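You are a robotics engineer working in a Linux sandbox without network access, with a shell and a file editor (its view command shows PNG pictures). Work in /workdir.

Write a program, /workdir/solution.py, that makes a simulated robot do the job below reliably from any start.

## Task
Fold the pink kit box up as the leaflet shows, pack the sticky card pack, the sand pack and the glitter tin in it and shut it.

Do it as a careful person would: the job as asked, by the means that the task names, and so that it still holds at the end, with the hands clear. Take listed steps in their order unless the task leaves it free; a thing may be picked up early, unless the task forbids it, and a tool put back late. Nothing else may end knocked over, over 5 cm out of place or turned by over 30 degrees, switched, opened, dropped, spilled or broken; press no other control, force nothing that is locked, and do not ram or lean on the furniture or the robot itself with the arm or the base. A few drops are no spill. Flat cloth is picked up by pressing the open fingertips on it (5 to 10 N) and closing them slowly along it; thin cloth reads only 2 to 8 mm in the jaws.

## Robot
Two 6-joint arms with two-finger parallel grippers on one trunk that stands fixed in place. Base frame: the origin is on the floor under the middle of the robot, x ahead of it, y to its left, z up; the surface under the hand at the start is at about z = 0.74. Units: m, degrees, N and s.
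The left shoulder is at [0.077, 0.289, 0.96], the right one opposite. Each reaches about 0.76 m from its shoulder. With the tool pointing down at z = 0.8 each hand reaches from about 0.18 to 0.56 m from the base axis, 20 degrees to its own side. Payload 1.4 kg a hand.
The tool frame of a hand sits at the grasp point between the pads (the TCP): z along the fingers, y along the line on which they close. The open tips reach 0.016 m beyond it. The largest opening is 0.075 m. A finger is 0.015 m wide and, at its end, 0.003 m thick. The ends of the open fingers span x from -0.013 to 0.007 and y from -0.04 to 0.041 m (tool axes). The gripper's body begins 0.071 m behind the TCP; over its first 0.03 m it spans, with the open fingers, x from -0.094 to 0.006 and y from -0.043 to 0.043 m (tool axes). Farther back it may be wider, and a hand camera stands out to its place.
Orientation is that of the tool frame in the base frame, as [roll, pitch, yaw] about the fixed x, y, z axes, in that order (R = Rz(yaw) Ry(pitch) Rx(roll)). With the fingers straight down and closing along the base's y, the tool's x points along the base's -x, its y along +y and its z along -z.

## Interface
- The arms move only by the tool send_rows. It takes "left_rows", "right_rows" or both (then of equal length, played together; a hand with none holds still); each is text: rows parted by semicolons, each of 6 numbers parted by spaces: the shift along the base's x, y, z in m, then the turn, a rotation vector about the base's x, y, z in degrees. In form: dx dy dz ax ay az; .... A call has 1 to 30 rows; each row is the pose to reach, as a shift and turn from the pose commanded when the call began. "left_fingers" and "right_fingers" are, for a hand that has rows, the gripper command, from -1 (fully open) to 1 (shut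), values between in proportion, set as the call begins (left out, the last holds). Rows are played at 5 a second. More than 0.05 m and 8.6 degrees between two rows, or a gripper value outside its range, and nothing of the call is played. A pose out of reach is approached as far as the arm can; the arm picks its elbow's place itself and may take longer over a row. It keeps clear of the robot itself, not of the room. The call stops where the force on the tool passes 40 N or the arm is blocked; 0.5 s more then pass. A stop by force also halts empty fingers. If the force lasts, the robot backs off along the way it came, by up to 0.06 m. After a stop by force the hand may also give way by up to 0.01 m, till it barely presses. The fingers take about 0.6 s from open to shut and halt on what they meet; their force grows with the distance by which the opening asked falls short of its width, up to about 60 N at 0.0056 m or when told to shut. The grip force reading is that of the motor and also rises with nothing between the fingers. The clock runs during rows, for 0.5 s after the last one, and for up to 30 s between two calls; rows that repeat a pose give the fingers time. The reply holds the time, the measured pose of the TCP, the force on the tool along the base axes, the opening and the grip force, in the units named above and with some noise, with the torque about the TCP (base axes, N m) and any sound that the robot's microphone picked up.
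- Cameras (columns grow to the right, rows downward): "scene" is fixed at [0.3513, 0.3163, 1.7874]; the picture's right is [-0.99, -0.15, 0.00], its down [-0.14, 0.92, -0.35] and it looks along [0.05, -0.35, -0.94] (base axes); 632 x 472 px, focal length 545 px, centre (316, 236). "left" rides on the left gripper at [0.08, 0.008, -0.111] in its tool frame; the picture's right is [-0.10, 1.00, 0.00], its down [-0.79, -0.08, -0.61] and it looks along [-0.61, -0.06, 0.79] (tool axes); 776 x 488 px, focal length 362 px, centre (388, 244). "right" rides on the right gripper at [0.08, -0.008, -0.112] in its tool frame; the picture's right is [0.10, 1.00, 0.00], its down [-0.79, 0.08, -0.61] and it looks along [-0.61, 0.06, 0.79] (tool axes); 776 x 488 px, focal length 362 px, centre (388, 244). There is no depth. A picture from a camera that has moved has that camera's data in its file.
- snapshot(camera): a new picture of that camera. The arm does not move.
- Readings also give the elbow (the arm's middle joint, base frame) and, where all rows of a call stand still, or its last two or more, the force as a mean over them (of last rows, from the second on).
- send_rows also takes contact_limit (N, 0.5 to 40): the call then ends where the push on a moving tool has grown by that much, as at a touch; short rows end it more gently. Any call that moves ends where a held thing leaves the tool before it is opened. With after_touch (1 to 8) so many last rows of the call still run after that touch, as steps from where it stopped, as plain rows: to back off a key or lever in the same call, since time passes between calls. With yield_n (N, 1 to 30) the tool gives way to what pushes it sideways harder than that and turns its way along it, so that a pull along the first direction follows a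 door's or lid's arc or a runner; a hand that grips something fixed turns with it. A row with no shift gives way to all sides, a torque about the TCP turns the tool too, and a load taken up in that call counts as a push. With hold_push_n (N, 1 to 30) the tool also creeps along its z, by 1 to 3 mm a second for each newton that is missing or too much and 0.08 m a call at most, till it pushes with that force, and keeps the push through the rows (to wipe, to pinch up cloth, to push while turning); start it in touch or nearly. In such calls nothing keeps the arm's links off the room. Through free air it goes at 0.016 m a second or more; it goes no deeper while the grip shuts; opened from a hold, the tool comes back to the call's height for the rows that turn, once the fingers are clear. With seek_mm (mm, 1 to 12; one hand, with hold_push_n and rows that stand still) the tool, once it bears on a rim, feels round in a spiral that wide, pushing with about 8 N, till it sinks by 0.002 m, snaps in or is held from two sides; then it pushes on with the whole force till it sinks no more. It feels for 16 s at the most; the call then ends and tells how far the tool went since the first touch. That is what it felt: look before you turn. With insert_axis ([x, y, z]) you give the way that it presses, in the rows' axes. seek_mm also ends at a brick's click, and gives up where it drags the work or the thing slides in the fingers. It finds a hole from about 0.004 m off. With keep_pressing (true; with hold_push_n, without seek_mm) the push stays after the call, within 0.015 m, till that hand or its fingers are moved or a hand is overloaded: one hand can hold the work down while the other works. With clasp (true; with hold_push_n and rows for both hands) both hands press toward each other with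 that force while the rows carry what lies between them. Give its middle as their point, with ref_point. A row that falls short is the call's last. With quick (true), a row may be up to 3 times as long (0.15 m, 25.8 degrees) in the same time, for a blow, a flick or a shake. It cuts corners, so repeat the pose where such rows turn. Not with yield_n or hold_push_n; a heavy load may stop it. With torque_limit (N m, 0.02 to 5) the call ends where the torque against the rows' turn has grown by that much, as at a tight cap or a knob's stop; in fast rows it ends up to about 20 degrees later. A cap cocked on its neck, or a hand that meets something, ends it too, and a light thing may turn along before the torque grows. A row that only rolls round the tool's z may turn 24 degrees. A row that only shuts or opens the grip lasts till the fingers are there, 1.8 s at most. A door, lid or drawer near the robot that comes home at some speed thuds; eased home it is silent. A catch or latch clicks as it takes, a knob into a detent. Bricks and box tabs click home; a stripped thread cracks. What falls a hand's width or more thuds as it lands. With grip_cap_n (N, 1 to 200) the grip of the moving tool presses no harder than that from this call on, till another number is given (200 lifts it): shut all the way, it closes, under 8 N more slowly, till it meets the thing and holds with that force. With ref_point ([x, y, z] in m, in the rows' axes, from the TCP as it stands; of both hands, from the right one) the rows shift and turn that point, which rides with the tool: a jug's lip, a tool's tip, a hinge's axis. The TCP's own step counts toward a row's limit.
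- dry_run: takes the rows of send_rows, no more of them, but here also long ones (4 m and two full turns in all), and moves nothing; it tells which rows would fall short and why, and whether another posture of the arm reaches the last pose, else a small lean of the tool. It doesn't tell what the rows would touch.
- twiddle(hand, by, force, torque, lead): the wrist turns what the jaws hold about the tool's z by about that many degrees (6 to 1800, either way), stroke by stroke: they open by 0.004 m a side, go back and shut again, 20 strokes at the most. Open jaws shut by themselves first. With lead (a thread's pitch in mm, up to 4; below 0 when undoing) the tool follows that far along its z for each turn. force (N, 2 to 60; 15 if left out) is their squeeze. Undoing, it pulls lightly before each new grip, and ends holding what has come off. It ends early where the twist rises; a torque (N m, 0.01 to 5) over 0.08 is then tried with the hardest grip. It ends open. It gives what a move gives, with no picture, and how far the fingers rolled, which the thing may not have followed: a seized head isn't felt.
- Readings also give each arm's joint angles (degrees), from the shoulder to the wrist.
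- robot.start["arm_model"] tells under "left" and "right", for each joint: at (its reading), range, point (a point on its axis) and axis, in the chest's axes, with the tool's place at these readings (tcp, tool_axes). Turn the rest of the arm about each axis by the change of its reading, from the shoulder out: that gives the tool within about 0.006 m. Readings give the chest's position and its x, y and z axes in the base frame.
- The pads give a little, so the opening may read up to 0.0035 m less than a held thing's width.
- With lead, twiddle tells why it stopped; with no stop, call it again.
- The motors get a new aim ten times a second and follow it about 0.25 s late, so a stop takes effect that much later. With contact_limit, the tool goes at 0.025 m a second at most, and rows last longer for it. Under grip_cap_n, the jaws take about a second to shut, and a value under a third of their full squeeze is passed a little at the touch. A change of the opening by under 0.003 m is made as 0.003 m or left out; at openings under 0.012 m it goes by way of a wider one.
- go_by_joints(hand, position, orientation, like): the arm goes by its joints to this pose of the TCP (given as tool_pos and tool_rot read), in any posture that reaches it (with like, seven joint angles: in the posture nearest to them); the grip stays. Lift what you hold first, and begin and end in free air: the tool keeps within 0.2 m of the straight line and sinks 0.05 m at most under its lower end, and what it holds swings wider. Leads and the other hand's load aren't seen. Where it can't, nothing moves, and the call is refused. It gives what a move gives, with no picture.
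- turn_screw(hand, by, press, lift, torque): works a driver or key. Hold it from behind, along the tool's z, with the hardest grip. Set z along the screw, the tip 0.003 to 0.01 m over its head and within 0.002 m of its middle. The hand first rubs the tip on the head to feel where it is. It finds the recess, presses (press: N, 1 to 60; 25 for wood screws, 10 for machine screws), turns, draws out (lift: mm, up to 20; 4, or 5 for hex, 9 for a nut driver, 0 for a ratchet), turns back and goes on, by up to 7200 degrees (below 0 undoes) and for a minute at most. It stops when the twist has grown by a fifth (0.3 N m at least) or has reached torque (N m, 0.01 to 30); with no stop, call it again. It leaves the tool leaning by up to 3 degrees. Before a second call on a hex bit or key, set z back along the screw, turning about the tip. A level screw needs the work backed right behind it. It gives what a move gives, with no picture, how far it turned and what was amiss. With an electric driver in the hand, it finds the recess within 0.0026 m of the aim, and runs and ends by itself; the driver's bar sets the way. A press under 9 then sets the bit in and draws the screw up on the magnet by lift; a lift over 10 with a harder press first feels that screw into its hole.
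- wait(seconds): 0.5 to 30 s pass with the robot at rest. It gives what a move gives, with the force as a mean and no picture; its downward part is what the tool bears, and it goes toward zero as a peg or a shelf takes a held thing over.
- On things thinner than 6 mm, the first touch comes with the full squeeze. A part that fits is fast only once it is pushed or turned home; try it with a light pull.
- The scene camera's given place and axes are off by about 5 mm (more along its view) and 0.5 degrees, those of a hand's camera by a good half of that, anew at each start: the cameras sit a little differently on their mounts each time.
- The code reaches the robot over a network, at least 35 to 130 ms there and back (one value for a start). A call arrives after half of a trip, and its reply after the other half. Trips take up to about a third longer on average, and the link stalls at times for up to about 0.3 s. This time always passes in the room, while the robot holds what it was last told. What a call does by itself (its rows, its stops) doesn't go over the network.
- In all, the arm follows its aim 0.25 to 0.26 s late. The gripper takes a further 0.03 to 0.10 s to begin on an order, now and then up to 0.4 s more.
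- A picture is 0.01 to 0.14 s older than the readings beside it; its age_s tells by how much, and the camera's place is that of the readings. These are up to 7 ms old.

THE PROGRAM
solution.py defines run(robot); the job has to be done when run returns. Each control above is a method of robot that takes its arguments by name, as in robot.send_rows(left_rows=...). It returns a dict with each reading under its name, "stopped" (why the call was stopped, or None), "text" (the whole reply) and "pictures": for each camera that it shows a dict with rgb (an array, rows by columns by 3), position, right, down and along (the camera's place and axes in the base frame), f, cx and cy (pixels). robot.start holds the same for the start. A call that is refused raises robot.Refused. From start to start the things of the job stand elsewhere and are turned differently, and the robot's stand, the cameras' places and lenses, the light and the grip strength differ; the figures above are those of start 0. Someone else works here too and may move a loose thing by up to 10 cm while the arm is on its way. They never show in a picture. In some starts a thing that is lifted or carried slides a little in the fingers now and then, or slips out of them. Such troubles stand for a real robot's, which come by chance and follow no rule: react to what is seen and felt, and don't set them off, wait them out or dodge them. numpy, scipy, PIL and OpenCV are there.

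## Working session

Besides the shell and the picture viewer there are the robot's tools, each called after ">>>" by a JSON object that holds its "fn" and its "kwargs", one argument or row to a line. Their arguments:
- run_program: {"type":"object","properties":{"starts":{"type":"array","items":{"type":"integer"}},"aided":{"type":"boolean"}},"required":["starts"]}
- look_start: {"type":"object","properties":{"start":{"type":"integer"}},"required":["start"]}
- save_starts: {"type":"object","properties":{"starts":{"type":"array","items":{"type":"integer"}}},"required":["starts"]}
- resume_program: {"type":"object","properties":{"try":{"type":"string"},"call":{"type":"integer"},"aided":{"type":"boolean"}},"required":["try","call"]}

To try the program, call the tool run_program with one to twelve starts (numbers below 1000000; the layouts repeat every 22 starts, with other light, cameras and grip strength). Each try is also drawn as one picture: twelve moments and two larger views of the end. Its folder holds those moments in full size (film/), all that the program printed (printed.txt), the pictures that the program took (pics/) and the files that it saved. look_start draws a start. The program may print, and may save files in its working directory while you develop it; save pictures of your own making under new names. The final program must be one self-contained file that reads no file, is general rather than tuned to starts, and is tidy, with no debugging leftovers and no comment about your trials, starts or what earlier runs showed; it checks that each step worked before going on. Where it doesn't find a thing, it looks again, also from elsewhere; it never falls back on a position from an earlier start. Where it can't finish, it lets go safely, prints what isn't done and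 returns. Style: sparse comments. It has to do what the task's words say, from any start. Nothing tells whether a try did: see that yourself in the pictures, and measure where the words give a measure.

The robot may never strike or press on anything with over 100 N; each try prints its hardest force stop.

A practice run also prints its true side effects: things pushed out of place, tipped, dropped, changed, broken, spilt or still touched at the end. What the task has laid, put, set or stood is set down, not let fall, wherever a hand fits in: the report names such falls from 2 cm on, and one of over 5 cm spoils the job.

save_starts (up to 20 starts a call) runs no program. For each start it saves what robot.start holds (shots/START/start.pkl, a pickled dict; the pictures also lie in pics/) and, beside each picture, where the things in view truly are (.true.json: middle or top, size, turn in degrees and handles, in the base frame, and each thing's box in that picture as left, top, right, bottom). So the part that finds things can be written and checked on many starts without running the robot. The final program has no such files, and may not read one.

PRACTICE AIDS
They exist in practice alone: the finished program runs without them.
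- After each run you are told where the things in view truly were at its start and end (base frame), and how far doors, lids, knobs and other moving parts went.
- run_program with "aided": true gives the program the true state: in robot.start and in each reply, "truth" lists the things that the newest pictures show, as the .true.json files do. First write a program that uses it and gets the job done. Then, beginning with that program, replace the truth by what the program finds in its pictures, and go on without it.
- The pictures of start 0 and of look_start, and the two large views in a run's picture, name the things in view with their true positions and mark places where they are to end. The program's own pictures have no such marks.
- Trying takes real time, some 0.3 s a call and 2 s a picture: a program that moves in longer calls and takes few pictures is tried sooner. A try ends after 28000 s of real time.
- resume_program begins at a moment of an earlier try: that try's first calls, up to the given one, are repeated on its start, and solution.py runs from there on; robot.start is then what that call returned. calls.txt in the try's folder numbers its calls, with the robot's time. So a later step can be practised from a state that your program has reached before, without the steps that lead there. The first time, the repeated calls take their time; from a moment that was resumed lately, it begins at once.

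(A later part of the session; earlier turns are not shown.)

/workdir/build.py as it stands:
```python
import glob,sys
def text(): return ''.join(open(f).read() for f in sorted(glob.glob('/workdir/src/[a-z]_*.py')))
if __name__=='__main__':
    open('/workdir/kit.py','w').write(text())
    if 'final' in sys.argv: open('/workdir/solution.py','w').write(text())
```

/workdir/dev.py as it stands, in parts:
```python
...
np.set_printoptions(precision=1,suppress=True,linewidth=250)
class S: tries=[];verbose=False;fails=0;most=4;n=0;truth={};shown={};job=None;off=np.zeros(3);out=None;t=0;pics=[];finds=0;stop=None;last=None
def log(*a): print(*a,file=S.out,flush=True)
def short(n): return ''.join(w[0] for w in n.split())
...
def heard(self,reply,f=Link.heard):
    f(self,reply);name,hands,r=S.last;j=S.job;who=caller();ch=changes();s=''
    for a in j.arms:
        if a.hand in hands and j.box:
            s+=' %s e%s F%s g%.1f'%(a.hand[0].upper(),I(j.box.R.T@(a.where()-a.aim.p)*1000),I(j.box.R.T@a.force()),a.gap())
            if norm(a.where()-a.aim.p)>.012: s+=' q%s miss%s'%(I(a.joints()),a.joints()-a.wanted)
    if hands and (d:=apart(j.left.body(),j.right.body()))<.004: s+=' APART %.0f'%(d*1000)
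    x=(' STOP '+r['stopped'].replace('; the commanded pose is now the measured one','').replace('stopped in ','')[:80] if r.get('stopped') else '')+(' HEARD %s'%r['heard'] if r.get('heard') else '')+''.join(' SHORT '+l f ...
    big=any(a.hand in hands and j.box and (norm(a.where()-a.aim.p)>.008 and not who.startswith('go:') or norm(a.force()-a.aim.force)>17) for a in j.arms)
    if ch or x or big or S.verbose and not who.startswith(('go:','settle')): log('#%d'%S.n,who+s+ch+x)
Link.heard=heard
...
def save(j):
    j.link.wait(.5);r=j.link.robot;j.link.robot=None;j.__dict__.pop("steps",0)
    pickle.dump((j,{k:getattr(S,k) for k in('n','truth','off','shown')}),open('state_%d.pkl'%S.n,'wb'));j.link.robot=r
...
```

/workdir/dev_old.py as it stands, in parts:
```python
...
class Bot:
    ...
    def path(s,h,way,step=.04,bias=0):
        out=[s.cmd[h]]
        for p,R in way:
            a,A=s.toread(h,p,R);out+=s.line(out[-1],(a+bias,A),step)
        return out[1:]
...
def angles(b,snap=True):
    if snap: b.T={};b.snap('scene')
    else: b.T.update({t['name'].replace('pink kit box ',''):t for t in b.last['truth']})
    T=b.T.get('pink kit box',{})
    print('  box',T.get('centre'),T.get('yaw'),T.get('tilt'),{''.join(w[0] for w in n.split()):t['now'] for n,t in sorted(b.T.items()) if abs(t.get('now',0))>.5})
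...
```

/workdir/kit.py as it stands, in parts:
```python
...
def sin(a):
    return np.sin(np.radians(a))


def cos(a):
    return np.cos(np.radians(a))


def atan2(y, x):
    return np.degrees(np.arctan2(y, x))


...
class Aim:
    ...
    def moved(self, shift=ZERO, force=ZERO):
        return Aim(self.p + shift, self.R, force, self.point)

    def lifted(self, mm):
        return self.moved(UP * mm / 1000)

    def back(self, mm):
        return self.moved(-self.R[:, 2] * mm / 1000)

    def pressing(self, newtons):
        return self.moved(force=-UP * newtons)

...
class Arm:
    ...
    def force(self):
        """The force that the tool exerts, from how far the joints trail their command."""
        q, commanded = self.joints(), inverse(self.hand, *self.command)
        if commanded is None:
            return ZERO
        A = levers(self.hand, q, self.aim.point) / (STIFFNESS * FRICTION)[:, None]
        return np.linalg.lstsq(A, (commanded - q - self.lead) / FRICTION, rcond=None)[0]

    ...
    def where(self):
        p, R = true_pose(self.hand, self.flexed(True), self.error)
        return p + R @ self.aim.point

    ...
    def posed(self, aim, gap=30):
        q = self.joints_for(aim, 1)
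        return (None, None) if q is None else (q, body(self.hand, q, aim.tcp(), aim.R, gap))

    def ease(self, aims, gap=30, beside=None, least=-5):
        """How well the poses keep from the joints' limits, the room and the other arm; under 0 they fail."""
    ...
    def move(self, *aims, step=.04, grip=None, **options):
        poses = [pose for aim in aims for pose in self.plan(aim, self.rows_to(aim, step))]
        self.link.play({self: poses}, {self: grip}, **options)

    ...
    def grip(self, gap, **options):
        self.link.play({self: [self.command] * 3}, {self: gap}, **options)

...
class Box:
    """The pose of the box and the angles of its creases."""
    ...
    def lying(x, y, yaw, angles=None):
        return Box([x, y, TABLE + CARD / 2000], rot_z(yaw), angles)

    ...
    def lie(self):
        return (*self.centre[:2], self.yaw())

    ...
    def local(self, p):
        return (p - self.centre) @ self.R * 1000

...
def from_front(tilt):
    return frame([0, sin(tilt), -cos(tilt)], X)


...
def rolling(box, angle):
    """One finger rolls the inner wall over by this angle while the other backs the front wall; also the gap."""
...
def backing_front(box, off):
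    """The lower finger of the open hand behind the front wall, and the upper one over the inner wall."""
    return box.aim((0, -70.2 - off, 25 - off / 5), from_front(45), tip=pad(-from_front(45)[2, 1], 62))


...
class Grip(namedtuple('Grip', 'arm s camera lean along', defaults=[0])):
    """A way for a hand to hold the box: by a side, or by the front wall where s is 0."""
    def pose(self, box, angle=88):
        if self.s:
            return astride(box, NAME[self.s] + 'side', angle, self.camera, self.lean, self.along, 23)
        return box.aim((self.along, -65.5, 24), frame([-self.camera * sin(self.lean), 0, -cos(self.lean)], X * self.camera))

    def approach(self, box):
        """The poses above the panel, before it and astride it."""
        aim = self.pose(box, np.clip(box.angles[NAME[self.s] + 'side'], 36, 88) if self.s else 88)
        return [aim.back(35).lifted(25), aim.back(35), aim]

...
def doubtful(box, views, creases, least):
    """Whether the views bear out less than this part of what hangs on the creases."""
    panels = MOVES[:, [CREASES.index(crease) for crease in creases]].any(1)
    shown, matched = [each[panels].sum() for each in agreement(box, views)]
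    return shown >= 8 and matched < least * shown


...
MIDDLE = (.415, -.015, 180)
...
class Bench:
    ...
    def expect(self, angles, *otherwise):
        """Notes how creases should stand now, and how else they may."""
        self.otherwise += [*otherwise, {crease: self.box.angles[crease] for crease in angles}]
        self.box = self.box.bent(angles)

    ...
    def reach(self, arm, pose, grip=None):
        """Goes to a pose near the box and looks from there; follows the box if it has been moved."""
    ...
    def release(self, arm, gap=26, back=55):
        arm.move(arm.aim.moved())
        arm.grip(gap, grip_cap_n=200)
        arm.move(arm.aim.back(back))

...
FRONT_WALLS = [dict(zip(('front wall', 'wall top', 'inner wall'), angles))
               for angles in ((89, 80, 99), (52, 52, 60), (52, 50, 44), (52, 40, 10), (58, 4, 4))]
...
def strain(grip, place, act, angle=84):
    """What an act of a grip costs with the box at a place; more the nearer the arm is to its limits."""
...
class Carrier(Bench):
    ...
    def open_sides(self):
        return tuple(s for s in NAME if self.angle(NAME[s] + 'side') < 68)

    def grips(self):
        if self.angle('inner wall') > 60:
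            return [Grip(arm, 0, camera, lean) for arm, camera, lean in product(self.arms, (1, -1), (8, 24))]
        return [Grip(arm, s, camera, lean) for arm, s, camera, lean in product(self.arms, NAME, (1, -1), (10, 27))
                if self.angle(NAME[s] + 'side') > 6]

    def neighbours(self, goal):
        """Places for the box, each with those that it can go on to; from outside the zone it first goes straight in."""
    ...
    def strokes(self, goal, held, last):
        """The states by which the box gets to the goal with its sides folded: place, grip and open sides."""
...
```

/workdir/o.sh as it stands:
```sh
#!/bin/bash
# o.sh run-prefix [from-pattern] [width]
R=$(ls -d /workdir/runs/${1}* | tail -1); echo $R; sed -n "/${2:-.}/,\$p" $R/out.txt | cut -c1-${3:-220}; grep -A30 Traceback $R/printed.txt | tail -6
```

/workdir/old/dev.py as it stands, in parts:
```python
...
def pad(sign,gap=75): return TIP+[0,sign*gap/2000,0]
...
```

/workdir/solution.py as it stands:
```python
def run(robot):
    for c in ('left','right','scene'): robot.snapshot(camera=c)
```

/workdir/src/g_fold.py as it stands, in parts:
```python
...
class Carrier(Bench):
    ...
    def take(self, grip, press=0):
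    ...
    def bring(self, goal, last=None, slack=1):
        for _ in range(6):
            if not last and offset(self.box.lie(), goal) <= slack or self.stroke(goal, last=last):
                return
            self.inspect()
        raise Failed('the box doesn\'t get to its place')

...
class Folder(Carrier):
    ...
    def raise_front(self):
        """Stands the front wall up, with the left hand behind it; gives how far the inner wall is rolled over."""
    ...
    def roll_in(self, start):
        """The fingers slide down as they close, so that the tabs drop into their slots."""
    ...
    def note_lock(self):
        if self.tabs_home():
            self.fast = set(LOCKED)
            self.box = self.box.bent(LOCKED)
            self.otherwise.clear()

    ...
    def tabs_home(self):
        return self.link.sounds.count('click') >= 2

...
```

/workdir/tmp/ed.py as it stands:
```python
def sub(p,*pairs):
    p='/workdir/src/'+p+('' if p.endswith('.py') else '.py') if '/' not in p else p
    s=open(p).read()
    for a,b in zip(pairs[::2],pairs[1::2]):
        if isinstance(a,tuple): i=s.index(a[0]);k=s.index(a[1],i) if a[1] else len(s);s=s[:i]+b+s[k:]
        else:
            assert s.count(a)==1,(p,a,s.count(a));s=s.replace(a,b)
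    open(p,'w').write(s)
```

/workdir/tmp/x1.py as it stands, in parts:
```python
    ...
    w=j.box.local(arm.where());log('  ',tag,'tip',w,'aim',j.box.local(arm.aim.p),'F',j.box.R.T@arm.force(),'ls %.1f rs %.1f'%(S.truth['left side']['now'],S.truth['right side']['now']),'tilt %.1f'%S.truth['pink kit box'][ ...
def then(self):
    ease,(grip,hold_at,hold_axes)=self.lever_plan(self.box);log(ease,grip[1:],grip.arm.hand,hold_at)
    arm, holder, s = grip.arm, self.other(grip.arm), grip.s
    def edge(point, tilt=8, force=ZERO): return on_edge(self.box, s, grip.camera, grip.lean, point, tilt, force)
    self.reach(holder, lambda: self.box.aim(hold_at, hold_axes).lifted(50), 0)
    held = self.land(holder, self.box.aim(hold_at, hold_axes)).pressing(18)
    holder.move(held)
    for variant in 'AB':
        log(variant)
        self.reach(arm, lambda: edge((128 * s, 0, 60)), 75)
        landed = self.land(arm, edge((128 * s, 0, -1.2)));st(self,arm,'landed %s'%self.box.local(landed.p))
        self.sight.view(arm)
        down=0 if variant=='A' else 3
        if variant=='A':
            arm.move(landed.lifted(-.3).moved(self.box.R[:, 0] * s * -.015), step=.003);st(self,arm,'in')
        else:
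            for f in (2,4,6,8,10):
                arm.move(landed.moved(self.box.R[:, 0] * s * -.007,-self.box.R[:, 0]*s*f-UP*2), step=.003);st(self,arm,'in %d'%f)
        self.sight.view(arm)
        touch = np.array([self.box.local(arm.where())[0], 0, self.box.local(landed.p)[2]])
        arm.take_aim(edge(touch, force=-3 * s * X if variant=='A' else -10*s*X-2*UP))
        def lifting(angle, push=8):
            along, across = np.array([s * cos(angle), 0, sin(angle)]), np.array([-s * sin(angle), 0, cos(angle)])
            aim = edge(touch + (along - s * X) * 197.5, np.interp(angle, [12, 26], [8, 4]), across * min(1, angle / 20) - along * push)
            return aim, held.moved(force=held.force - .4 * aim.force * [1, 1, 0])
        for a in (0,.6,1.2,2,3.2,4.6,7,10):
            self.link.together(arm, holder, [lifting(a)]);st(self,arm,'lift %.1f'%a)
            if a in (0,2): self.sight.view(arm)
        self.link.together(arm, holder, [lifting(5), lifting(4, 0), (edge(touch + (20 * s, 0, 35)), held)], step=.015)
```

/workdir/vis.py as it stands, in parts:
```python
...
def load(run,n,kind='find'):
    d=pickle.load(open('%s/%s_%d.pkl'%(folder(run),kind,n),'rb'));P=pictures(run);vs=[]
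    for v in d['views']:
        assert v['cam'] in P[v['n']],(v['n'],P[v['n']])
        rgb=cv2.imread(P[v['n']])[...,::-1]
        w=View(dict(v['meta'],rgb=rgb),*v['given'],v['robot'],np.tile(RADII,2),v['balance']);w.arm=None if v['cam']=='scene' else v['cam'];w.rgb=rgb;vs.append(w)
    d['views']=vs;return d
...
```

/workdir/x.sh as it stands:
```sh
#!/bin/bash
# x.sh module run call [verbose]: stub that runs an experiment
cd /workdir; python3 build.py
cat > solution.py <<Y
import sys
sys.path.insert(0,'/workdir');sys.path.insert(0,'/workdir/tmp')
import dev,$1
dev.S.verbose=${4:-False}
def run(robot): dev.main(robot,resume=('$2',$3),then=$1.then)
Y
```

View /workdir/tmp/a.png

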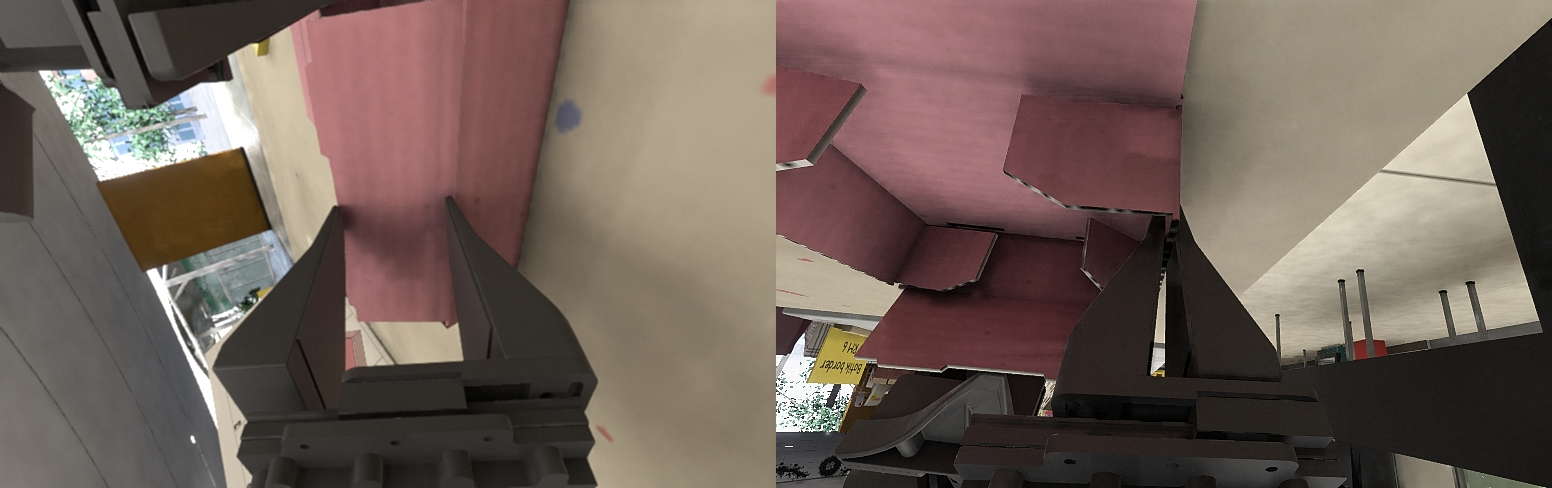

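View /workdir/runs/077_start17/film/11_626s.png

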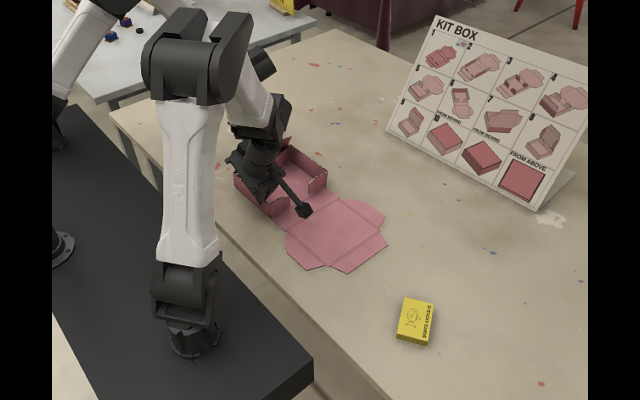

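```bash
cd /workdir && python3 - <<'X'
import sys;sys.path.insert(0,'tmp')
from ed import sub
sub('d_poses',('def rolling(box, angle):','def backing_front'),'''def rolling(box, angle):
    """One finger rolls the inner wall over by this angle; the other comes to back the front wall. Also the gap."""
    top = min(.6 * angle, 88)
    bent = box.bent({'front wall': 90, 'wall top': top, 'inner wall': angle - top})
    at = box.local(bent.at((0, -148, -1.2), 'inner wall'))
    span = at[1] + 70.2 + np.interp(angle, [75, 110], [9, 0])
    tilt = np.clip(atan2(at[2] - 21, span), 0, 57)
    gap = span / cos(tilt)
    inner = 300 / (34 if angle < 130 else 27)
    outer = max(0, (300 - inner * (27 + 7 * cos(angle - top) + 45 * cos(angle))) / 21)
    axes = from_front(tilt)
    return box.aim(at, axes, force=[0, inner * cos(angle) + .7 * outer * (angle > 100), -inner * sin(angle)],
                   tip=pad(axes[1, 1] + axes[2, 1], gap + np.interp(angle, [20, 60], [6, 0]))), gap


''')
X
cat > tmp/x2.py <<'X'
import dev
from dev import *
def st(j,tag):
    arm=j.left;t=S.truth;w=j.box.local(arm.where())
    log('  ',tag,'tip',w[1:],'aim',j.box.local(arm.aim.p)[1:],'F',(j.box.R.T@arm.force())[1:],'gap %.1f grip %.0f'%(arm.gap(),j.link.last['left_gripper_force']),*['%s=%.1f'%(short(n),t[n]['now']) for n in('front wall','wall top','inner wall')],'sum %.1f'%(t['wall top']['now']+t['inner wall']['now']),*['%s=%.0f'%(short(n),t[n]['now']) for n in('left front ear','right front ear','left side')],j.link.sounds)
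def then(self):
    self.bring(MIDDLE)
    self.take(Grip(self.right, 1, 1, 30, 30), 8)
    start=self.raise_front();arm=self.left
    self.expect(*FRONT_WALLS)
    for angle in range(start, 151, 15):
        aim, gap = rolling(self.box, angle)
        arm.move(aim, grip=gap, step=.006);st(self,angle)
    save(self);log('saved',S.n)
    for angle in (160,170):
        aim, gap = rolling(self.box, angle)
        arm.move(aim, grip=gap, step=.006);st(self,angle)
    closed=rolling(self.box,180)[0]
    arm.move(closed.moved(),closed.moved(),closed.moved(),grip=0,grip_cap_n=15);arm.grip(0);st(self,'shut 15')
    for push in (8,14,20,25,30):
        arm.move(*[closed.pressing(push)]*2);st(self,'push %d'%push)
    arm.move(closed.moved());st(self,'eased')
    arm.grip(25,grip_cap_n=200);st(self,'open')
X
sed -i 's/^    if ch or x or big or S.verbose/    if x and S.quiet: log("#%d"%S.n,who+x)\n    if S.quiet: return\n    if ch or x or big or S.verbose/; s/^class S: /class S: quiet=False;/' dev.py; sed -i 's/^def then(self):/def then(self):\n    S.quiet=True/' tmp/x2.py;  ./x.sh x2 075_start17 381
```

```text
(no output)
```

>>> {"fn": "resume_program", "kwargs": {
  "try": "075_start17",
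  "call": 381,
  "aided": true
}}

```text
start 17: the program ran to its end; ended at 651 s after 43 calls; force stops 0; side effects: kit box right side is still touched; picture: runs/078_start17/film.png
truly, at the start (base frame, m): pink kit box middle [0.483, -0.165, 0.741], turned -11.0 degrees; sticky card pack middle [0.376, -0.447, 0.748], turned -148.0 degrees; pink kit box inside top [0.483, -0.163, 0.743], turned -11.0 degrees; sand pack middle [0.451, 0.235, 0.749], turned -87.0 degrees; glitter tin middle [0.524, 0.25, 0.749], turned -32.0 degrees; pink kit box left front ear middle [0.367, -0.238, 0.741], turned to -0.0 degrees (shut 90.0, open 0.0); pink kit box left side middle [0.386, -0.145, 0.741], turned to -0.0 degrees (shut 90.0, open 0.0); pink kit box front wall middle [0.465, -0.255, 0.741], turned to -0.0 degrees (shut 90.0, open 0.0); pink kit box wall top middle [0.46, -0.28, 0.741], turned to -0.0 degrees (shut 90.0, open 0.0); pink kit box inner wall middle [0.455, -0.305, 0.741], turned to 0.0 degrees (shut 90.0, open 0.0); pink kit box left back ear middle [0.404, -0.056, 0.741], turned to 0.0 degrees (shut 90.0, open 0.0); pink kit box left lid wing middle [0.432, 0.03, 0.741], turned to 0.0 degrees (shut 90.0, open 0.0); pink kit box back wall middle [0.501, -0.075, 0.741], turned to -0.0 degrees (shut 90.0, open 0.0); pink kit box right front ear middle [0.562, -0.277, 0.741], turned to -0.0 degrees (shut 90.0, open 0.0); pink kit box right side middle [0.58, -0.184, 0.741], turned to -0.0 degrees (shut 90.0, open 0.0); pink kit box lid middle [0.518, 0.01, 0.741], turned to 0.0 degrees (shut 90.0, open 0.0)
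truly, at the end (base frame, m): pink kit box middle [0.417, -0.017, 0.743], turned 179.0 degrees; sticky card pack middle [0.376, -0.447, 0.748], turned -148.0 degrees; pink kit box inside top [0.417, -0.019, 0.745], turned 179.0 degrees; pink kit box inner wall middle [0.418, 0.045, 0.768], turned to 106.5 degrees (shut 90.0, open 0.0); pink kit box front wall middle [0.418, 0.052, 0.766], turned to 89.6 degrees (shut 90.0, open 0.0); pink kit box wall top middle [0.418, 0.049, 0.789], turned to 70.4 degrees (shut 90.0, open 0.0); pink kit box right side middle [0.34, -0.015, 0.764], turned to 89.8 degrees (shut 90.0, open 0.0); pink kit box right back ear middle [0.364, -0.081, 0.765], turned to 90.0 degrees (shut 90.0, open 0.0); pink kit box left front ear middle [0.467, 0.048, 0.767], turned to 89.6 degrees (shut 90.0, open 0.0); pink kit box right front ear middle [0.37, 0.05, 0.765], turned to 89.6 degrees (shut 90.0, open 0.0); pink kit box left side middle [0.494, -0.019, 0.767], turned to 88.4 degrees (shut 90.0, open 0.0); pink kit box back wall middle [0.415, -0.109, 0.743], turned to 0.1 degrees (shut 90.0, open 0.0); pink kit box left back ear middle [0.467, -0.084, 0.767], turned to 89.2 degrees (shut 90.0, open 0.0); pink kit box right lid wing middle [0.324, -0.196, 0.742], turned to 0.8 degrees (shut 90.0, open 0.0); pink kit box lid middle [0.413, -0.195, 0.743], turned to -0.1 degrees (shut 90.0, open 0.0); pink kit box left lid wing middle [0.501, -0.2, 0.745], turned to 1.3 degrees (shut 90.0, open 0.0)
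truly, parts that move: pink kit box left front ear turns from 90 (shut) to 0 (open) degrees: -0 at the start, -33.9 to 144.4 on the way, 89.6 at the end; pink kit box left side turns from 90 (shut) to 0 (open) degrees: -0 at the start, -0 to 150.1 on the way, 88.4 at the end; pink kit box front wall turns from 90 (shut) to 0 (open) degrees: -0 at the start, -0 to 90.7 on the way, 89.6 at the end; pink kit box wall top turns from 90 (shut) to 0 (open) degrees: -0 at the start, -0 to 95.7 on the way, 70.4 at the end; pink kit box inner wall turns from 90 (shut) to 0 (open) degrees: 0 at the start, 0 to 106.5 on the way, 106.5 at the end; pink kit box left back ear turns from 90 (shut) to 0 (open) degrees: 0 at the start, -34.4 to 158.6 on the way, 89.2 at the end; pink kit box left lid wing turns from 90 (shut) to 0 (open) degrees: 0 at the start, 0 to 3.8 on the way, 1.3 at the end; pink kit box back wall turns from 90 (shut) to 0 (open) degrees: -0 at the start, -0.6 to 8.9 on the way, 0.1 at the end
```

```bash
cd /workdir && ./o.sh 078
```

```text
/workdir/runs/078_start17
#383 look r 0.99 moved[4 -1] -0.4 err[0 0] -1 rfe+5  
#391 look l 0.96 moved[5 3] -0.6 err[2 1] -0 rfe+4  
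#400 look lr 0.92 moved[-1 2] -0.5 err[1 1] 0 lfe-7  
   0 tip [-63.7  83.7] aim [-70.2  79. ] F [0.7 0.8] gap 15.9 grip 0 fw=89.3 wt=6.5 iw=5.6 sum 12.1 lfe=90 rfe=90 ls=83 
   15 tip [-57.2  81. ] aim [-62.1  78.3] F [ 2.6 -1.8] gap 30.9 grip 0 fw=90.6 wt=10.8 iw=8.6 sum 19.4 lfe=91 rfe=90 ls=83 
   30 tip [-50.4  80.1] aim [-54.4  75.6] F [ 3.6 -5. ] gap 46.2 grip 1 fw=90.7 wt=18.2 iw=12.8 sum 31.0 lfe=92 rfe=90 ls=83 
   45 tip [-43.5  71.8] aim [-47.6  71.2] F [ 0.1 -4.9] gap 58.5 grip 1 fw=90.7 wt=33.9 iw=13.0 sum 46.9 lfe=93 rfe=91 ls=83 
   60 tip [-38.3  64.9] aim [-42.1  65.2] F [-0.1 -6.7] gap 58.5 grip 1 fw=90.6 wt=49.5 iw=13.0 sum 62.5 lfe=95 rfe=91 ls=83 
   75 tip [-36.3  56.7] aim [-38.3  58.1] F [ 0.4 -8.3] gap 55.8 grip 2 fw=90.5 wt=65.4 iw=12.4 sum 77.8 lfe=97 rfe=90 ls=85 
   90 tip [-37.1  47.7] aim [-36.3  50.3] F [ 0.1 -8.7] gap 49.2 grip 2 fw=90.5 wt=79.0 iw=12.7 sum 91.7 lfe=98 rfe=90 ls=88 
   105 tip [-34.9  40.9] aim [-36.4  42.3] F [-0.4 -6.2] gap 41.4 grip 1 fw=90.6 wt=90.0 iw=13.4 sum 103.4 lfe=93 rfe=90 ls=89 
   120 tip [-37.6  34.5] aim [-38.4  34.7] F [ 2.2 -6.4] gap 34.8 grip 2 fw=90.5 wt=95.7 iw=23.2 sum 118.9 lfe=90 rfe=90 ls=90 
   135 tip [-41.7  26. ] aim [-42.1  27.9] F [ 0.9 -4.7] gap 27.0 grip 3 fw=90.0 wt=95.5 iw=45.0 sum 140.5 lfe=90 rfe=90 ls=90 
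#411  STOP row 2 (left hand): the held thing left the tool
   150 tip [-46.4  19.1] aim [-47.5  22.5] F [2.1 0.4] gap 22.2 grip 4 fw=89.7 wt=95.6 iw=60.1 sum 155.7 lfe=90 rfe=90 ls=90 
saved 413
   160 tip [-48.2  18. ] aim [-51.6  20.3] F [2.5 3.5] gap 19.5 grip 11 fw=89.1 wt=92.3 iw=67.6 sum 159.9 lfe=90 rfe=90 ls=89 
   170 tip [-52.   17.5] aim [-56.1  18.9] F [3.  4.7] gap 15.9 grip 15 fw=90.0 wt=77.8 iw=88.7 sum 166.5 lfe=90 rfe=90 ls=89 
   shut 15 tip [-56.9  18.2] aim [-60.8  18.2] F [-1.4  4. ] gap 15.3 grip 13 fw=89.0 wt=78.1 iw=89.9 sum 168.0 lfe=90 rfe=90 ls=88 
   push 8 tip [-57.8  17.2] aim [-60.8  18.2] F [-1.2  1.9] gap 15.0 grip 11 fw=88.7 wt=78.1 iw=90.4 sum 168.5 lfe=90 rfe=90 ls=88 
   push 14 tip [-57.3  16.8] aim [-60.8  18.2] F [-1.4 -5.6] gap 15.0 grip 11 fw=88.7 wt=78.0 iw=90.4 sum 168.4 lfe=90 rfe=90 ls=88 
   push 20 tip [-58.1  16.8] aim [-60.8  18.2] F [ -0.9 -13. ] gap 15.0 grip 11 fw=88.7 wt=78.0 iw=90.4 sum 168.4 lfe=90 rfe=90 ls=88 
   push 25 tip [-57.9  15.7] aim [-60.8  18.2] F [ -0.9 -20.5] gap 15.3 grip 13 fw=88.7 wt=78.0 iw=90.4 sum 168.4 lfe=90 rfe=90 ls=88 
   push 30 tip [-57.1  13.5] aim [-60.8  18.2] F [ -1.7 -19.6] gap 15.6 grip 14 fw=88.8 wt=77.9 iw=90.5 sum 168.4 lfe=90 rfe=90 ls=88 
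   eased tip [-59.3  16.7] aim [-60.8  18.2] F [-0.2  6.2] gap 12.3 grip 13 fw=89.3 wt=71.4 iw=102.5 sum 173.9 lfe=90 rfe=90 ls=88 
   open tip [-58.9  18.5] aim [-60.8  18.2] F [0.  0.9] gap 24.9 grip 0 fw=89.6 wt=70.4 iw=106.5 sum 176.9 lfe=90 rfe=90 ls=88 
LEFT None
END t=651 real=105 calls=424 lfe=90 ls=88 fw=90 wt=70 iw=106 lbe=89 bw=0 rfe=90 rs=90 llw=1 l=0 lf=0 rlw=1 rbe=90
```

```bash
cd /workdir && cat > tmp/x3.py <<'X'
from x2 import *
def then(self):
    S.quiet=True;arm=self.left
    for angle in (165,):
        aim, gap = rolling(self.box, angle)
        arm.move(aim, grip=gap, step=.006);st(self,angle)
    closed=rolling(self.box,180)[0]
    for cap in (20,30,45):
        arm.move(closed.moved(),closed.moved(),closed.moved(),grip=0,grip_cap_n=cap);arm.grip(0);st(self,'shut %d'%cap)
    for push in (10,20):
        arm.move(*[closed.pressing(push)]*2);st(self,'push %d'%push)
    for cap in (25,16,12,9,6):
        arm.grip(0,grip_cap_n=cap);st(self,'cap %d'%cap)
    arm.move(closed.moved());st(self,'eased')
    arm.grip(25,grip_cap_n=200);st(self,'open')
X
./x.sh x3 078_start17 413
```

```text
(no output)
```

>>> {"fn": "resume_program", "kwargs": {
  "try": "078_start17",
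  "call": 413,
  "aided": true
}}

```text
start 17: the program ran to its end; ended at 657 s after 16 calls; force stops 0; side effects: kit box right side is still touched; picture: runs/079_start17/film.png
truly, at the start (base frame, m): pink kit box middle [0.483, -0.165, 0.741], turned -11.0 degrees; sticky card pack middle [0.376, -0.447, 0.748], turned -148.0 degrees; pink kit box inside top [0.483, -0.163, 0.743], turned -11.0 degrees; sand pack middle [0.451, 0.235, 0.749], turned -87.0 degrees; glitter tin middle [0.524, 0.25, 0.749], turned -32.0 degrees; pink kit box left front ear middle [0.367, -0.238, 0.741], turned to -0.0 degrees (shut 90.0, open 0.0); pink kit box left side middle [0.386, -0.145, 0.741], turned to -0.0 degrees (shut 90.0, open 0.0); pink kit box front wall middle [0.465, -0.255, 0.741], turned to -0.0 degrees (shut 90.0, open 0.0); pink kit box wall top middle [0.46, -0.28, 0.741], turned to -0.0 degrees (shut 90.0, open 0.0); pink kit box inner wall middle [0.455, -0.305, 0.741], turned to 0.0 degrees (shut 90.0, open 0.0); pink kit box left back ear middle [0.404, -0.056, 0.741], turned to 0.0 degrees (shut 90.0, open 0.0); pink kit box left lid wing middle [0.432, 0.03, 0.741], turned to 0.0 degrees (shut 90.0, open 0.0); pink kit box back wall middle [0.501, -0.075, 0.741], turned to -0.0 degrees (shut 90.0, open 0.0); pink kit box right front ear middle [0.562, -0.277, 0.741], turned to -0.0 degrees (shut 90.0, open 0.0); pink kit box right side middle [0.58, -0.184, 0.741], turned to -0.0 degrees (shut 90.0, open 0.0); pink kit box lid middle [0.518, 0.01, 0.741], turned to 0.0 degrees (shut 90.0, open 0.0)
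truly, at the end (base frame, m): pink kit box middle [0.417, -0.016, 0.742], turned 179.0 degrees; sticky card pack middle [0.376, -0.447, 0.748], turned -148.0 degrees; pink kit box inside top [0.417, -0.018, 0.743], turned 179.0 degrees; pink kit box inner wall middle [0.418, 0.046, 0.766], turned to 99.0 degrees (shut 90.0, open 0.0); pink kit box front wall middle [0.418, 0.053, 0.764], turned to 89.4 degrees (shut 90.0, open 0.0); pink kit box wall top middle [0.418, 0.05, 0.787], turned to 80.0 degrees (shut 90.0, open 0.0); pink kit box right side middle [0.34, -0.015, 0.764], turned to 88.7 degrees (shut 90.0, open 0.0); pink kit box right back ear middle [0.364, -0.081, 0.765], turned to 90.0 degrees (shut 90.0, open 0.0); pink kit box left front ear middle [0.467, 0.049, 0.765], turned to 89.6 degrees (shut 90.0, open 0.0); pink kit box right front ear middle [0.37, 0.051, 0.765], turned to 89.6 degrees (shut 90.0, open 0.0); pink kit box left side middle [0.494, -0.017, 0.765], turned to 88.7 degrees (shut 90.0, open 0.0); pink kit box back wall middle [0.416, -0.108, 0.742], turned to 0.0 degrees (shut 90.0, open 0.0); pink kit box left back ear middle [0.468, -0.083, 0.765], turned to 89.2 degrees (shut 90.0, open 0.0); pink kit box right lid wing middle [0.325, -0.195, 0.742], turned to 0.8 degrees (shut 90.0, open 0.0); pink kit box lid middle [0.414, -0.194, 0.742], turned to -0.1 degrees (shut 90.0, open 0.0); pink kit box left lid wing middle [0.503, -0.199, 0.743], turned to 1.3 degrees (shut 90.0, open 0.0)
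truly, parts that move: pink kit box left front ear turns from 90 (shut) to 0 (open) degrees: -0 at the start, -0 to 97.9 on the way, 89.6 at the end; pink kit box left side turns from 90 (shut) to 0 (open) degrees: -0 at the start, -0 to 89.9 on the way, 88.7 at the end; pink kit box front wall turns from 90 (shut) to 0 (open) degrees: -0 at the start, -0 to 90.7 on the way, 89.4 at the end; pink kit box wall top turns from 90 (shut) to 0 (open) degrees: -0 at the start, -0 to 95.7 on the way, 80 at the end; pink kit box inner wall turns from 90 (shut) to 0 (open) degrees: 0 at the start, 0 to 109.6 on the way, 99 at the end; pink kit box left back ear turns from 90 (shut) to 0 (open) degrees: 0 at the start, 0 to 89.2 on the way, 89.2 at the end; pink kit box left lid wing turns from 90 (shut) to 0 (open) degrees: 0 at the start, 0 to 1.4 on the way, 1.3 at the end; pink kit box back wall turns from 90 (shut) to 0 (open) degrees: -0 at the start, -0.6 to 0.1 on the way, 0 at the end
```

```bash
cd /workdir && ./o.sh 079
```

```text
/workdir/runs/079_start17
   165 tip [-50.3  17.5] aim [-53.9  19.5] F [3.  6.2] gap 17.4 grip 12 fw=89.5 wt=83.5 iw=80.1 sum 163.6 lfe=90 rfe=91 ls=89 
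   shut 20 tip [-60.   17.3] aim [-60.8  18.2] F [-0.3 11.9] gap 9.0 grip 17 fw=89.9 wt=70.5 iw=109.6 sum 180.1 lfe=90 rfe=90 ls=89 
   shut 30 tip [-60.7  17.5] aim [-60.8  18.2] F [-0. 12.] gap 8.7 grip 30 fw=89.9 wt=70.7 iw=109.4 sum 180.1 lfe=90 rfe=90 ls=88 
   shut 45 tip [-60.8  17.8] aim [-60.8  18.2] F [-0.3  9.7] gap 8.4 grip 53 fw=89.9 wt=71.2 iw=109.0 sum 180.2 lfe=90 rfe=90 ls=88 
   push 10 tip [-61.7  16.8] aim [-60.8  18.2] F [0.1 0.3] gap 8.4 grip 53 fw=89.9 wt=71.2 iw=109.0 sum 180.2 lfe=90 rfe=90 ls=88 
   push 20 tip [-62.1  16.6] aim [-60.8  18.2] F [  0.3 -10.9] gap 8.4 grip 53 fw=89.9 wt=71.3 iw=108.9 sum 180.2 lfe=90 rfe=90 ls=88 
   cap 25 tip [-61.7  16.6] aim [-60.8  18.2] F [ -0.  -10.9] gap 8.7 grip 28 fw=89.9 wt=71.4 iw=108.8 sum 180.2 lfe=90 rfe=90 ls=88 
   cap 16 tip [-62.   16.3] aim [-60.8  18.2] F [  0.2 -13.1] gap 9.0 grip 17 fw=89.7 wt=77.1 iw=103.3 sum 180.4 lfe=90 rfe=90 ls=89 
#425 grip:383 HEARD click, click
   cap 12 tip [-62.4  13. ] aim [-60.8  18.2] F [-0.  -4.5] gap 9.3 grip 12 fw=89.6 wt=80.4 iw=100.1 sum 180.5 lfe=90 rfe=90 ls=89 click, click
   cap 9 tip [-62.4  12.8] aim [-60.8  18.2] F [-0.1 -4.4] gap 9.3 grip 11 fw=89.6 wt=80.4 iw=100.1 sum 180.5 lfe=90 rfe=90 ls=89 click, click
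   cap 6 tip [-61.7  10.9] aim [-60.8  18.2] F [-0.5 -3.4] gap 9.3 grip 7 fw=89.6 wt=80.4 iw=100.0 sum 180.4 lfe=90 rfe=90 ls=89 click, click
   eased tip [-61.   11.9] aim [-60.8  18.2] F [-0.8 13.3] gap 9.3 grip 6 fw=89.6 wt=80.4 iw=100.0 sum 180.4 lfe=90 rfe=90 ls=89 click, click
   open tip [-61.   13.7] aim [-60.8  18.2] F [-0.4 10.6] gap 25.5 grip 0 fw=89.4 wt=80.0 iw=99.0 sum 179.0 lfe=90 rfe=90 ls=89 click, click
LEFT None
END t=657 real=46 calls=429 lfe=90 ls=89 fw=89 wt=80 iw=99 lbe=89 bw=0 rfe=90 rs=89 llw=1 l=0 lf=0 rlw=1 rbe=90
```

```bash
cd /workdir && python3 build.py && cat > tmp/t7.py <<'X'
import sys;sys.path.insert(0,'/workdir')
import pickle,kit
from kit import *
j,d=pickle.load(open('runs/075_start0/state_376.pkl','rb'))
print(j.box.lie(),{k:round(v) for k,v in j.box.angles.items()},j.open_sides(),len(j.grips()))
near=j.neighbours(MIDDLE);print(len(near),near[j.box.lie()][:3],len(near[MIDDLE]))
print([round(strain(g,j.box.lie(),'take'),1) for g in j.grips()])
print([round(strain(g,MIDDLE,'release'),1) for g in j.grips()])
print(j.strokes(MIDDLE,None,None))
X
python3 tmp/t7.py
```

```text
(np.float64(0.4317656099081939), np.float64(-0.022978255952646496), np.float64(-178.8439846668013)) {'front wall': 0, 'wall top': -1, 'inner wall': -1, 'back wall': -1, 'lid': 1, 'lid flap': 0, 'left side': 86, 'left front ear': 85, 'left back ear': 92, 'left lid wing': 1, 'right side': 87, 'right front ear': 80, 'right back ear': 92, 'right lid wing': -1} () 16
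490 [((np.float64(0.45), np.float64(-0.05), np.float64(-165.0)), np.float64(1.231247871783944)), ((np.float64(0.43), np.float64(-0.01), np.float64(-180.0)), np.float64(0.3363922485276511)), ((np.float64(0.43), np.float64(-0.08), np.float64(-180.0)), np.float64(1.428307512062063))] 21
[inf, inf, inf, inf, inf, inf, inf, inf, inf, inf, inf, inf, inf, inf, inf, inf]
[inf, inf, inf, 0.0, inf, inf, inf, inf, inf, 0.0, inf, inf, inf, inf, inf, inf]Traceback (most recent call last):
  File "/workdir/tmp/t7.py", line 9, in <module>
    print(j.strokes(MIDDLE,None,None))
          ~~~~~~~~~^^^^^^^^^^^^^^^^^^
  File "/workdir/kit.py", line 1451, in strokes
    raise Failed('no hand can bring the box to its place')
kit.Failed: no hand can bring the box to its place
```

```bash
cd /workdir && cat >> tmp/t7.py <<'X'
X
python3 - <<'X'
import sys;sys.path.insert(0,'/workdir')
import pickle,kit
from kit import *
np.set_printoptions(precision=0,suppress=True,linewidth=200)
j,d=pickle.load(open('runs/075_start0/state_376.pkl','rb'))
for place in (j.box.lie(),MIDDLE,(.40,0,180),(.40,-.035,180)):
  box=Box.lying(*place,{'left side':84,'right side':84});print(place)
  for arm,s,cam in product(j.arms,(1,-1),(1,-1)):
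    r=[]
    for lean,along in product((10,27,38),(-35,0,35)):
        g=Grip(arm,s,cam,lean,along);r.append(arm.ease(g.approach(box)+[g.pose(box)],30,least=-50))
    if max(r)>-3: print(arm.hand,s,cam,np.array(r),arm.posed(Grip(arm,s,cam,27,0).pose(box))[0])
X
cat mock.py | head -60
```

```text
(np.float64(0.4317656099081939), np.float64(-0.022978255952646496), np.float64(-178.8439846668013))
left 1 -1 [-11.  -8.  -5.  -6.  -5. -10.   0.  -5.  -5.] [ 45.  37. 105.  16.  75. -41.]
left -1 -1 [-99. -99. -99.   3. -99. -99.  22.  14.   4.] [ 32.  69.  42.  54.  69. -54.]
right 1 1 [-7. -8. -2. -3. -3.  5. -3.  3.  9.] [ 39.  33. 112.  16.  70. -46.]
right -1 1 [-99. -99. -99. -99. -99.   4.   7.  14.  19.] [ 28.  66.  49.  54.  65. -58.]
(0.415, -0.015, 180)
left 1 -1 [-10. -14. -11.  -4.  -9. -10.   2.  -5.  -8.] [ 46.  34. 110.  13.  75. -42.]
left -1 -1 [-99. -99. -99.  14.   4. -99.  33.  25.  15.] [ 33.  63.  54.  48.  69. -55.]
right 1 1 [-11. -11.  -6.  -7.  -5.   3.  -6.   2.   3.] [ 42.  31. 115.  14.  71. -42.]
right -1 1 [-99. -99. -99.  -3.   8.  16.  19.  27.  32.] [ 29.  61.  59.  48.  65. -55.]
(0.4, 0, 180)
left 1 -1 [-12. -15. -16.  -4.  -9. -12.  -1.  -2.  -9.] [ 46.  30. 117.  11.  75. -42.]
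left -1 -1 [ -2. -99. -99.  28.  18.   7.  38.  38.  30.] [ 32.  57.  66.  43.  69. -55.]
right 1 1 [-14. -14. -10. -11.  -8.  -1.  -9.  -1.  -1.] [ 45.  31. 115.  12.  72. -39.]
right -1 1 [-99. -99. -99.   2.  13.  23.  25.  34.  36.] [ 31.  59.  63.  45.  66. -52.]
(0.4, -0.035, 180)
left 1 -1 [-15. -16. -13.  -9. -12. -14.  -2.  -9. -11.] [ 50.  34. 109.  13.  76. -38.]
left -1 -1 [-99. -99. -99.  18.   7. -99.  38.  30.  19.] [ 35.  62.  56.  46.  69. -52.]
right 1 1 [-14. -10.  -6.  -8.  -1.   1.  -1.  -1.   8.] [ 41.  27. 121.  11.  71. -43.]
right -1 1 [-99. -99.   5.  13.  23.  26.  34.  36.  35.] [ 28.  55.  70.  43.  65. -56.]
import sys,pickle,time,traceback,json
sys.path.insert(0,'/workdir')
from kit import *
import kit
np.set_printoptions(precision=2,suppress=True,linewidth=250)
class Rb:
    Refused=KeyError
    def __init__(s,k): s.start=pickle.load(open('/workdir/shots/%d/start.pkl'%(k%22),'rb'))
calls=[0,0]
def play(self,paths,grips=None,holding=False,**o):
    for a,p in paths.items():
        a.command=p[-1]
        if (grips or {}).get(a) is not None: a.g=grips[a]
    calls[0]+=1;calls[1]+=max(map(len,paths.values()))
Link.play=play;Link.wait=lambda s,t:None
Arm.joints=lambda s:getattr(s,'wanted',None) if hasattr(s,'wanted') else np.delete(s.link.last[s.hand+'_joint angles'],2)
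Arm.force=lambda s:ZERO;Arm.gap=lambda s:getattr(s,'g',75)
Job.tabs_home=lambda s:s.angle('inner wall')>60
Bench.look=lambda s,*a,**k:None;Bench.pinch=lambda s,*a:None
def land(s,arm,aim): arm.move(aim);return aim
Bench.land=land;Sight.view=lambda s,arm=None:type('V',(),{'arm':arm})
def spot(s,name,v,c,r): s.items[name]=s.real[name];s.link.far=max(FAR,*[p[0]+.06 for p in s.items.values()]);return True
Job.spot=spot
def transfer(s,name,*a,f=Job.transfer): f(s,name,*a);s.real[name]=s.items[name]
Job.transfer=transfer
def draw(s,name,f=Job.draw): f(s,name);s.real[name]=s.items[name];s.notes.append('draw')
Job.draw=draw
def lever(s,g,*a,f=Job.lever): s.notes.append('lever(%s %d %d %d)'%(g.arm.hand[0],g.s,g.camera,g.lean));x=s.box;w=g.arm.where;g.arm.where=lambda:g.arm.aim.p+x.R[:,0]*g.s*.008*(norm(g.arm.aim.force)<1);f(s,g,*a);del g.arm.where
Job.lever=lever
def carry(s,g,goals,f=Job.carry): f(s,g,goals);s.notes.append('%s%d(%.0f %.0f %.0f)%d'%(g.arm.hand[0],g.s,*s.box.centre[:2]*100,s.box.yaw(),len(goals)-1))
Job.carry=carry
def drag(s,f=Job.drag): f(s);s.notes.append('DRAG(%.0f %.0f %.0f)'%(*s.box.centre[:2]*100,s.box.yaw()))
Job.drag=drag
def attempt(s,step):
    t=time.time()
    try: step();s.inspect()
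    except Failed as e:
        s.notes.append('\n  FAIL %s %s'%(e,'>'.join('%s:%d'%(f.name,f.lineno) for f in traceback.extract_tb(e.__traceback__)[1:] if f.filename.endswith('kit.py'))));s.let_go();s.fails+=1
        if s.fails>2: raise
    if time.time()-t>8: s.notes.append('%s %.0fs'%(step.__name__,time.time()-t))
Job.attempt=attempt
def layout(k):
    T={t['name']:t for t in json.load(open('/workdir/shots/%d/pics/000_scene.true.json'%k))['things']}
    for c in('left','right'): T.update({t['name']:t for t in json.load(open('/workdir/shots/%d/pics/000_%s.true.json'%(k,c)))['things']})
    D={SAND:(.4,.3,0),CARDS:(.4,-.3,0),TIN:(.5,.3,0)}
    return (*T['pink kit box']['centre'][:2],T['pink kit box']['yaw']),{n:(*T[n]['centre'][:2],T[n]['yaw'],TABLE) if n in T else (*D[n],TABLE) for n in ITEMS}
def trial(k,box=None,upto=None):
    j=Job(Rb(k));b,j.real=layout(k%22);j.box=Box.lying(*(box or b));j.notes=[];j.fails=0;t=time.time();calls[:]=0,0
    if upto: st=j.steps();j.steps=lambda:st[upto[0]:upto[1]]
    try:
        for a in j.arms: j.go(a,j.aside(a))
        left=j.work()
    except Failed: left='gave up'
    print(k,np.array(box or b),left,calls,'%.0fs'%(time.time()-t),*j.notes,flush=True)
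if __name__=='__main__':
    for k in eval(sys.argv[1]): trial(k,upto=eval(sys.argv[2]) if len(sys.argv)>2 else None)
```

```bash
cd /workdir && python3 - <<'X'
import sys;sys.path.insert(0,'tmp')
from ed import sub
sub('g_fold','''        return [Grip(arm, s, camera, lean) for arm, s, camera, lean in product(self.arms, NAME, (1, -1), (10, 27))
                if self.angle(NAME[s] + 'side') > 6]
''','''        return [Grip(arm, s, camera, lean) for arm, s, camera, lean in product(self.arms, NAME, (1, -1), (10, 27, 39))
                if self.angle(NAME[s] + 'side') > (6 if lean < 30 else 68)]
''',('''        if rolled > 60:
            self.reach(arm, lambda: backing_front''','''        if raised < 25:'''),'''        if raised > 25 and self.angle('wall top') > 25:
            self.reach(arm, lambda: backing_front(self.box, 35).back(45), 62)
            arm.move(backing_front(self.box, 35), backing_front(self.box, 0).moved(force=self.box.R[:, 1] * 5), step=.012)
            self.expect({'front wall': 86})
            return 105 if rolled > 85 else 75
''',('    def roll_in(self, start):','    def note_lock'),'''    def roll_in(self, start):
        arm = self.left
        self.expect(*FRONT_WALLS)
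        for angle in range(start, 166, 15):
            aim, gap = rolling(self.box, angle)
            arm.move(aim, grip=gap, step=.006)
        for _ in range(3):
            if self.seat_tabs():
                break
        self.release(arm, 30, 50)
        self.release(self.right)
        self.note_lock()

    def seat_tabs(self):
        """Squeezes the tabs over their slots, then eases the grip so that it drags them down; tells if they caught."""
        arm, closed = self.left, rolling(self.box, 180)[0]
        closed = closed.lifted(min(0, arm.where()[2] - closed.p[2]) * 1000)
        for pull, cap in ((4, 30), (10, 50), (16, 50)):
            arm.move(closed.pressing(-pull), grip=0, grip_cap_n=cap)
            arm.grip(0)
            if arm.gap() < 10:
                break
        closed = closed.lifted((arm.where()[2] - closed.p[2]) * 1000)
        arm.move(closed, closed.pressing(22))
        for cap in (24, 18, 15, 12, 9):
            if not self.tabs_home():
                arm.grip(0, grip_cap_n=cap)
        arm.move(closed.lifted((arm.where()[2] - closed.p[2]) * 1000), grip=0, grip_cap_n=4)
        arm.grip(0)
        return arm.gap() < 11

''')
sub('e_sight','''            if crease not in fast and doubtful(box, views, [crease], .45):''','''            if (crease in changed or box.angles[crease] < 60) and crease not in fast and doubtful(box, views, [crease], .45):''')
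X
./o.sh 075_start5 "fold_wings" 250 | head -120
```

```text
/workdir/runs/075_start5
=== #454 fold_wings  t=685 real=909 [418 -6 180]
#456 look l 0.98 moved[4 0] -0.6 err[0 -1] -1  
#463 carry:1457>stroke L e[-2 -1 -2] F[4 -1 12] g8.8 BOX=[490 -11 747 148 1]
#464 settle:380>carry L e[2 -1 -3] F[1 1 2] g8.8 BOX=[484 -8 746 147 1]
#465 settle:380>carry L e[3 0 -4] F[1 0 6] g8.8 BOX=[483 -7 743 147 1] l=2
#466 carry:1460>stroke L e[1 -1 -1] F[1 0 4] g8.8 BOX=[486 -9 742 147 0]
#469 look r 0.93 moved[0 2] 0.1 err[1 1] 1  
#474 grip:383>pinch R e[0 0 0] F[0 -1 -1] g2.0 llw=20
#475 bend:1739>fold_wings R e[2 2 -4] F[1 1 2] g2.0 lf=-12 bw=30 llw=154
#477 bend:1741>fold_wings R e[-3 0 -1] F[2 3 8] g2.0 lf=-1 llw=89
#484 go:1230>rest L e[2 -1 -3] F[2 1 12] g29.6 bw=32
#488 look slr 0.98 moved[-7 -3] -0.1 err[-6 -2] -0  
=== #489 fold_wings  t=738 real=998 [486 -12 148]
#491 look l 1.00 moved[7 -1] -0.3 err[1 -2] -0  
#498 carry:1457>stroke L e[2 -3 -2] F[-1 0 -3] g8.8 BOX=[496 63 744 171 1]
#500 settle:380>carry L e[-2 0 1] F[0 0 -1] g8.8 BOX=[501 60 748 172 1]
#501 carry:1460>stroke L e[2 0 -2] F[1 0 6] g8.8 BOX=[497 61 742 172 0]
#504 look r 0.91 moved[0 9] -2.0 err[0 9] -2  
#509 grip:383>pinch R e[1 -1 1] F[-8 -6 -9] g2.0 rlw=18
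#510 bend:1739>fold_wings R e[-1 -1 -2] F[0 1 1] g2.0 BOX=[493 60 742 168 0] rlw=152 l=4 bw=25
#512 bend:1741>fold_wings R e[3 -2 2] F[-1 0 -2] g1.8 rlw=89 l=7
#514 grip:383>release R e[2 1 -1] F[1 3 9] g23.8 l=1
#515 release:1289>bend R e[-4 -2 0] F[2 3 5] g23.8 BOX=[496 58 742 170 0]
#523 look slr 0.96 moved[-5 -5] 1.1 err[-4 0] 0 rlw-10  
=== #524 fold_wings  t=789 real=1090 [494 56 171]
#526 look l 0.94 moved[6 -1] -1.0 err[2 -1] -1 rlw-10  
#535 look r 0.87 moved[4 2] 0.4 err[3 2] 1 rlw-10  
#537 bend:1736>fold_wings R e[7 15 -8] F[-2 -8 -3] g31.8 q[20 16 132 8 60 -61] miss[-0.4 -0.3  0.5  2.8  2.1  0.1] BOX=[497 67 742 170 0] rlw=92 l=12
#538 settle:380>bend R e[4 12 -8] F[-2 -5 0] g31.8 q[20 16 131 8 60 -60] miss[-0.1  0.1  0.1  2.1  2.4  0.6] rlw=96 l=16
#539 settle:380>bend R e[0 10 -6] F[0 -5 1] g31.8 rlw=102
#540 grip:383>pinch R e[-4 7 -3] F[1 -4 1] g0.0 rlw=89
!!! FAILED the right hand missed its grip fold_wings:1751>bend:1738>pinch:1284
#542 grip:383>let_go L e[0 -1 -1] F[1 0 3] g30.8 BOX=[499 76 741 168 0] l=3
#545 grip:383>let_go R e[1 1 -1] F[0 0 0] g22.0 rlw=86
#547 go:1230>rest L e[0 -2 -1] F[0 2 2] g30.8 bw=15
#551 look slr 0.99 moved[-9 -20] -2.4 err[-4 0] 0 rlw-9 l-6 bw+5  
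=== #552 fold_wings  t=823 real=1134 [497 74 168]
#554 look l 1.00 moved[7 -1] -1.0 err[3 0] -1 bw+4 l-5  
#561 carry:1457>stroke L e[0 -2 -2] F[1 0 2] g8.8 BOX=[499 62 755 171 1]
#564 carry:1460>stroke L e[4 -2 -2] F[1 0 8] g8.8 BOX=[498 63 743 172 1]
#567 look r 0.84 moved[1 0] 0.0 err[3 1] 1 rlw-9  
#569 bend:1736>fold_wings R e[5 12 -8] F[-3 -10 -8] g31.8 q[14 21 133 1 51 -64] miss[-0.5  0.1 -0.1  2.9  1.7 -0.2] BOX=[501 69 742 171 0] rlw=95 l=16
#570 settle:380>bend R e[2 10 -7] F[-2 -8 -4] g31.8 q[15 21 133 0 51 -63] miss[-0.3 -0.  -0.1  2.   2.2  0.4] rlw=100
#571 settle:380>bend R e[0 10 -6] F[-1 -7 -1] g31.8
#572 grip:383>pinch R e[-3 7 -4] F[1 -3 3] g0.0 rlw=91
!!! FAILED the right hand missed its grip fold_wings:1751>bend:1738>pinch:1284
#574 grip:383>let_go L e[1 -2 -1] F[1 0 4] g30.8 BOX=[503 75 741 168 0] rlw=88 l=4
#579 go:1230>rest L e[0 -1 -1] F[1 0 4] g30.8 bw=7
#583 look slr 0.99 moved[-7 -15] -3.1 err[-1 1] 1 rlw-9 l-6 bw+5  
=== #584 fold_wings  t=860 real=1186 [497 74 169]
halted
END t=860 real=1186 calls=584 rlw=87 lf=-1 l=4 rbe=90 bw=7 llw=88 lbe=90 rs=89 ls=89 rfe=90 fw=89 wt=82 iw=97 lfe=90
```

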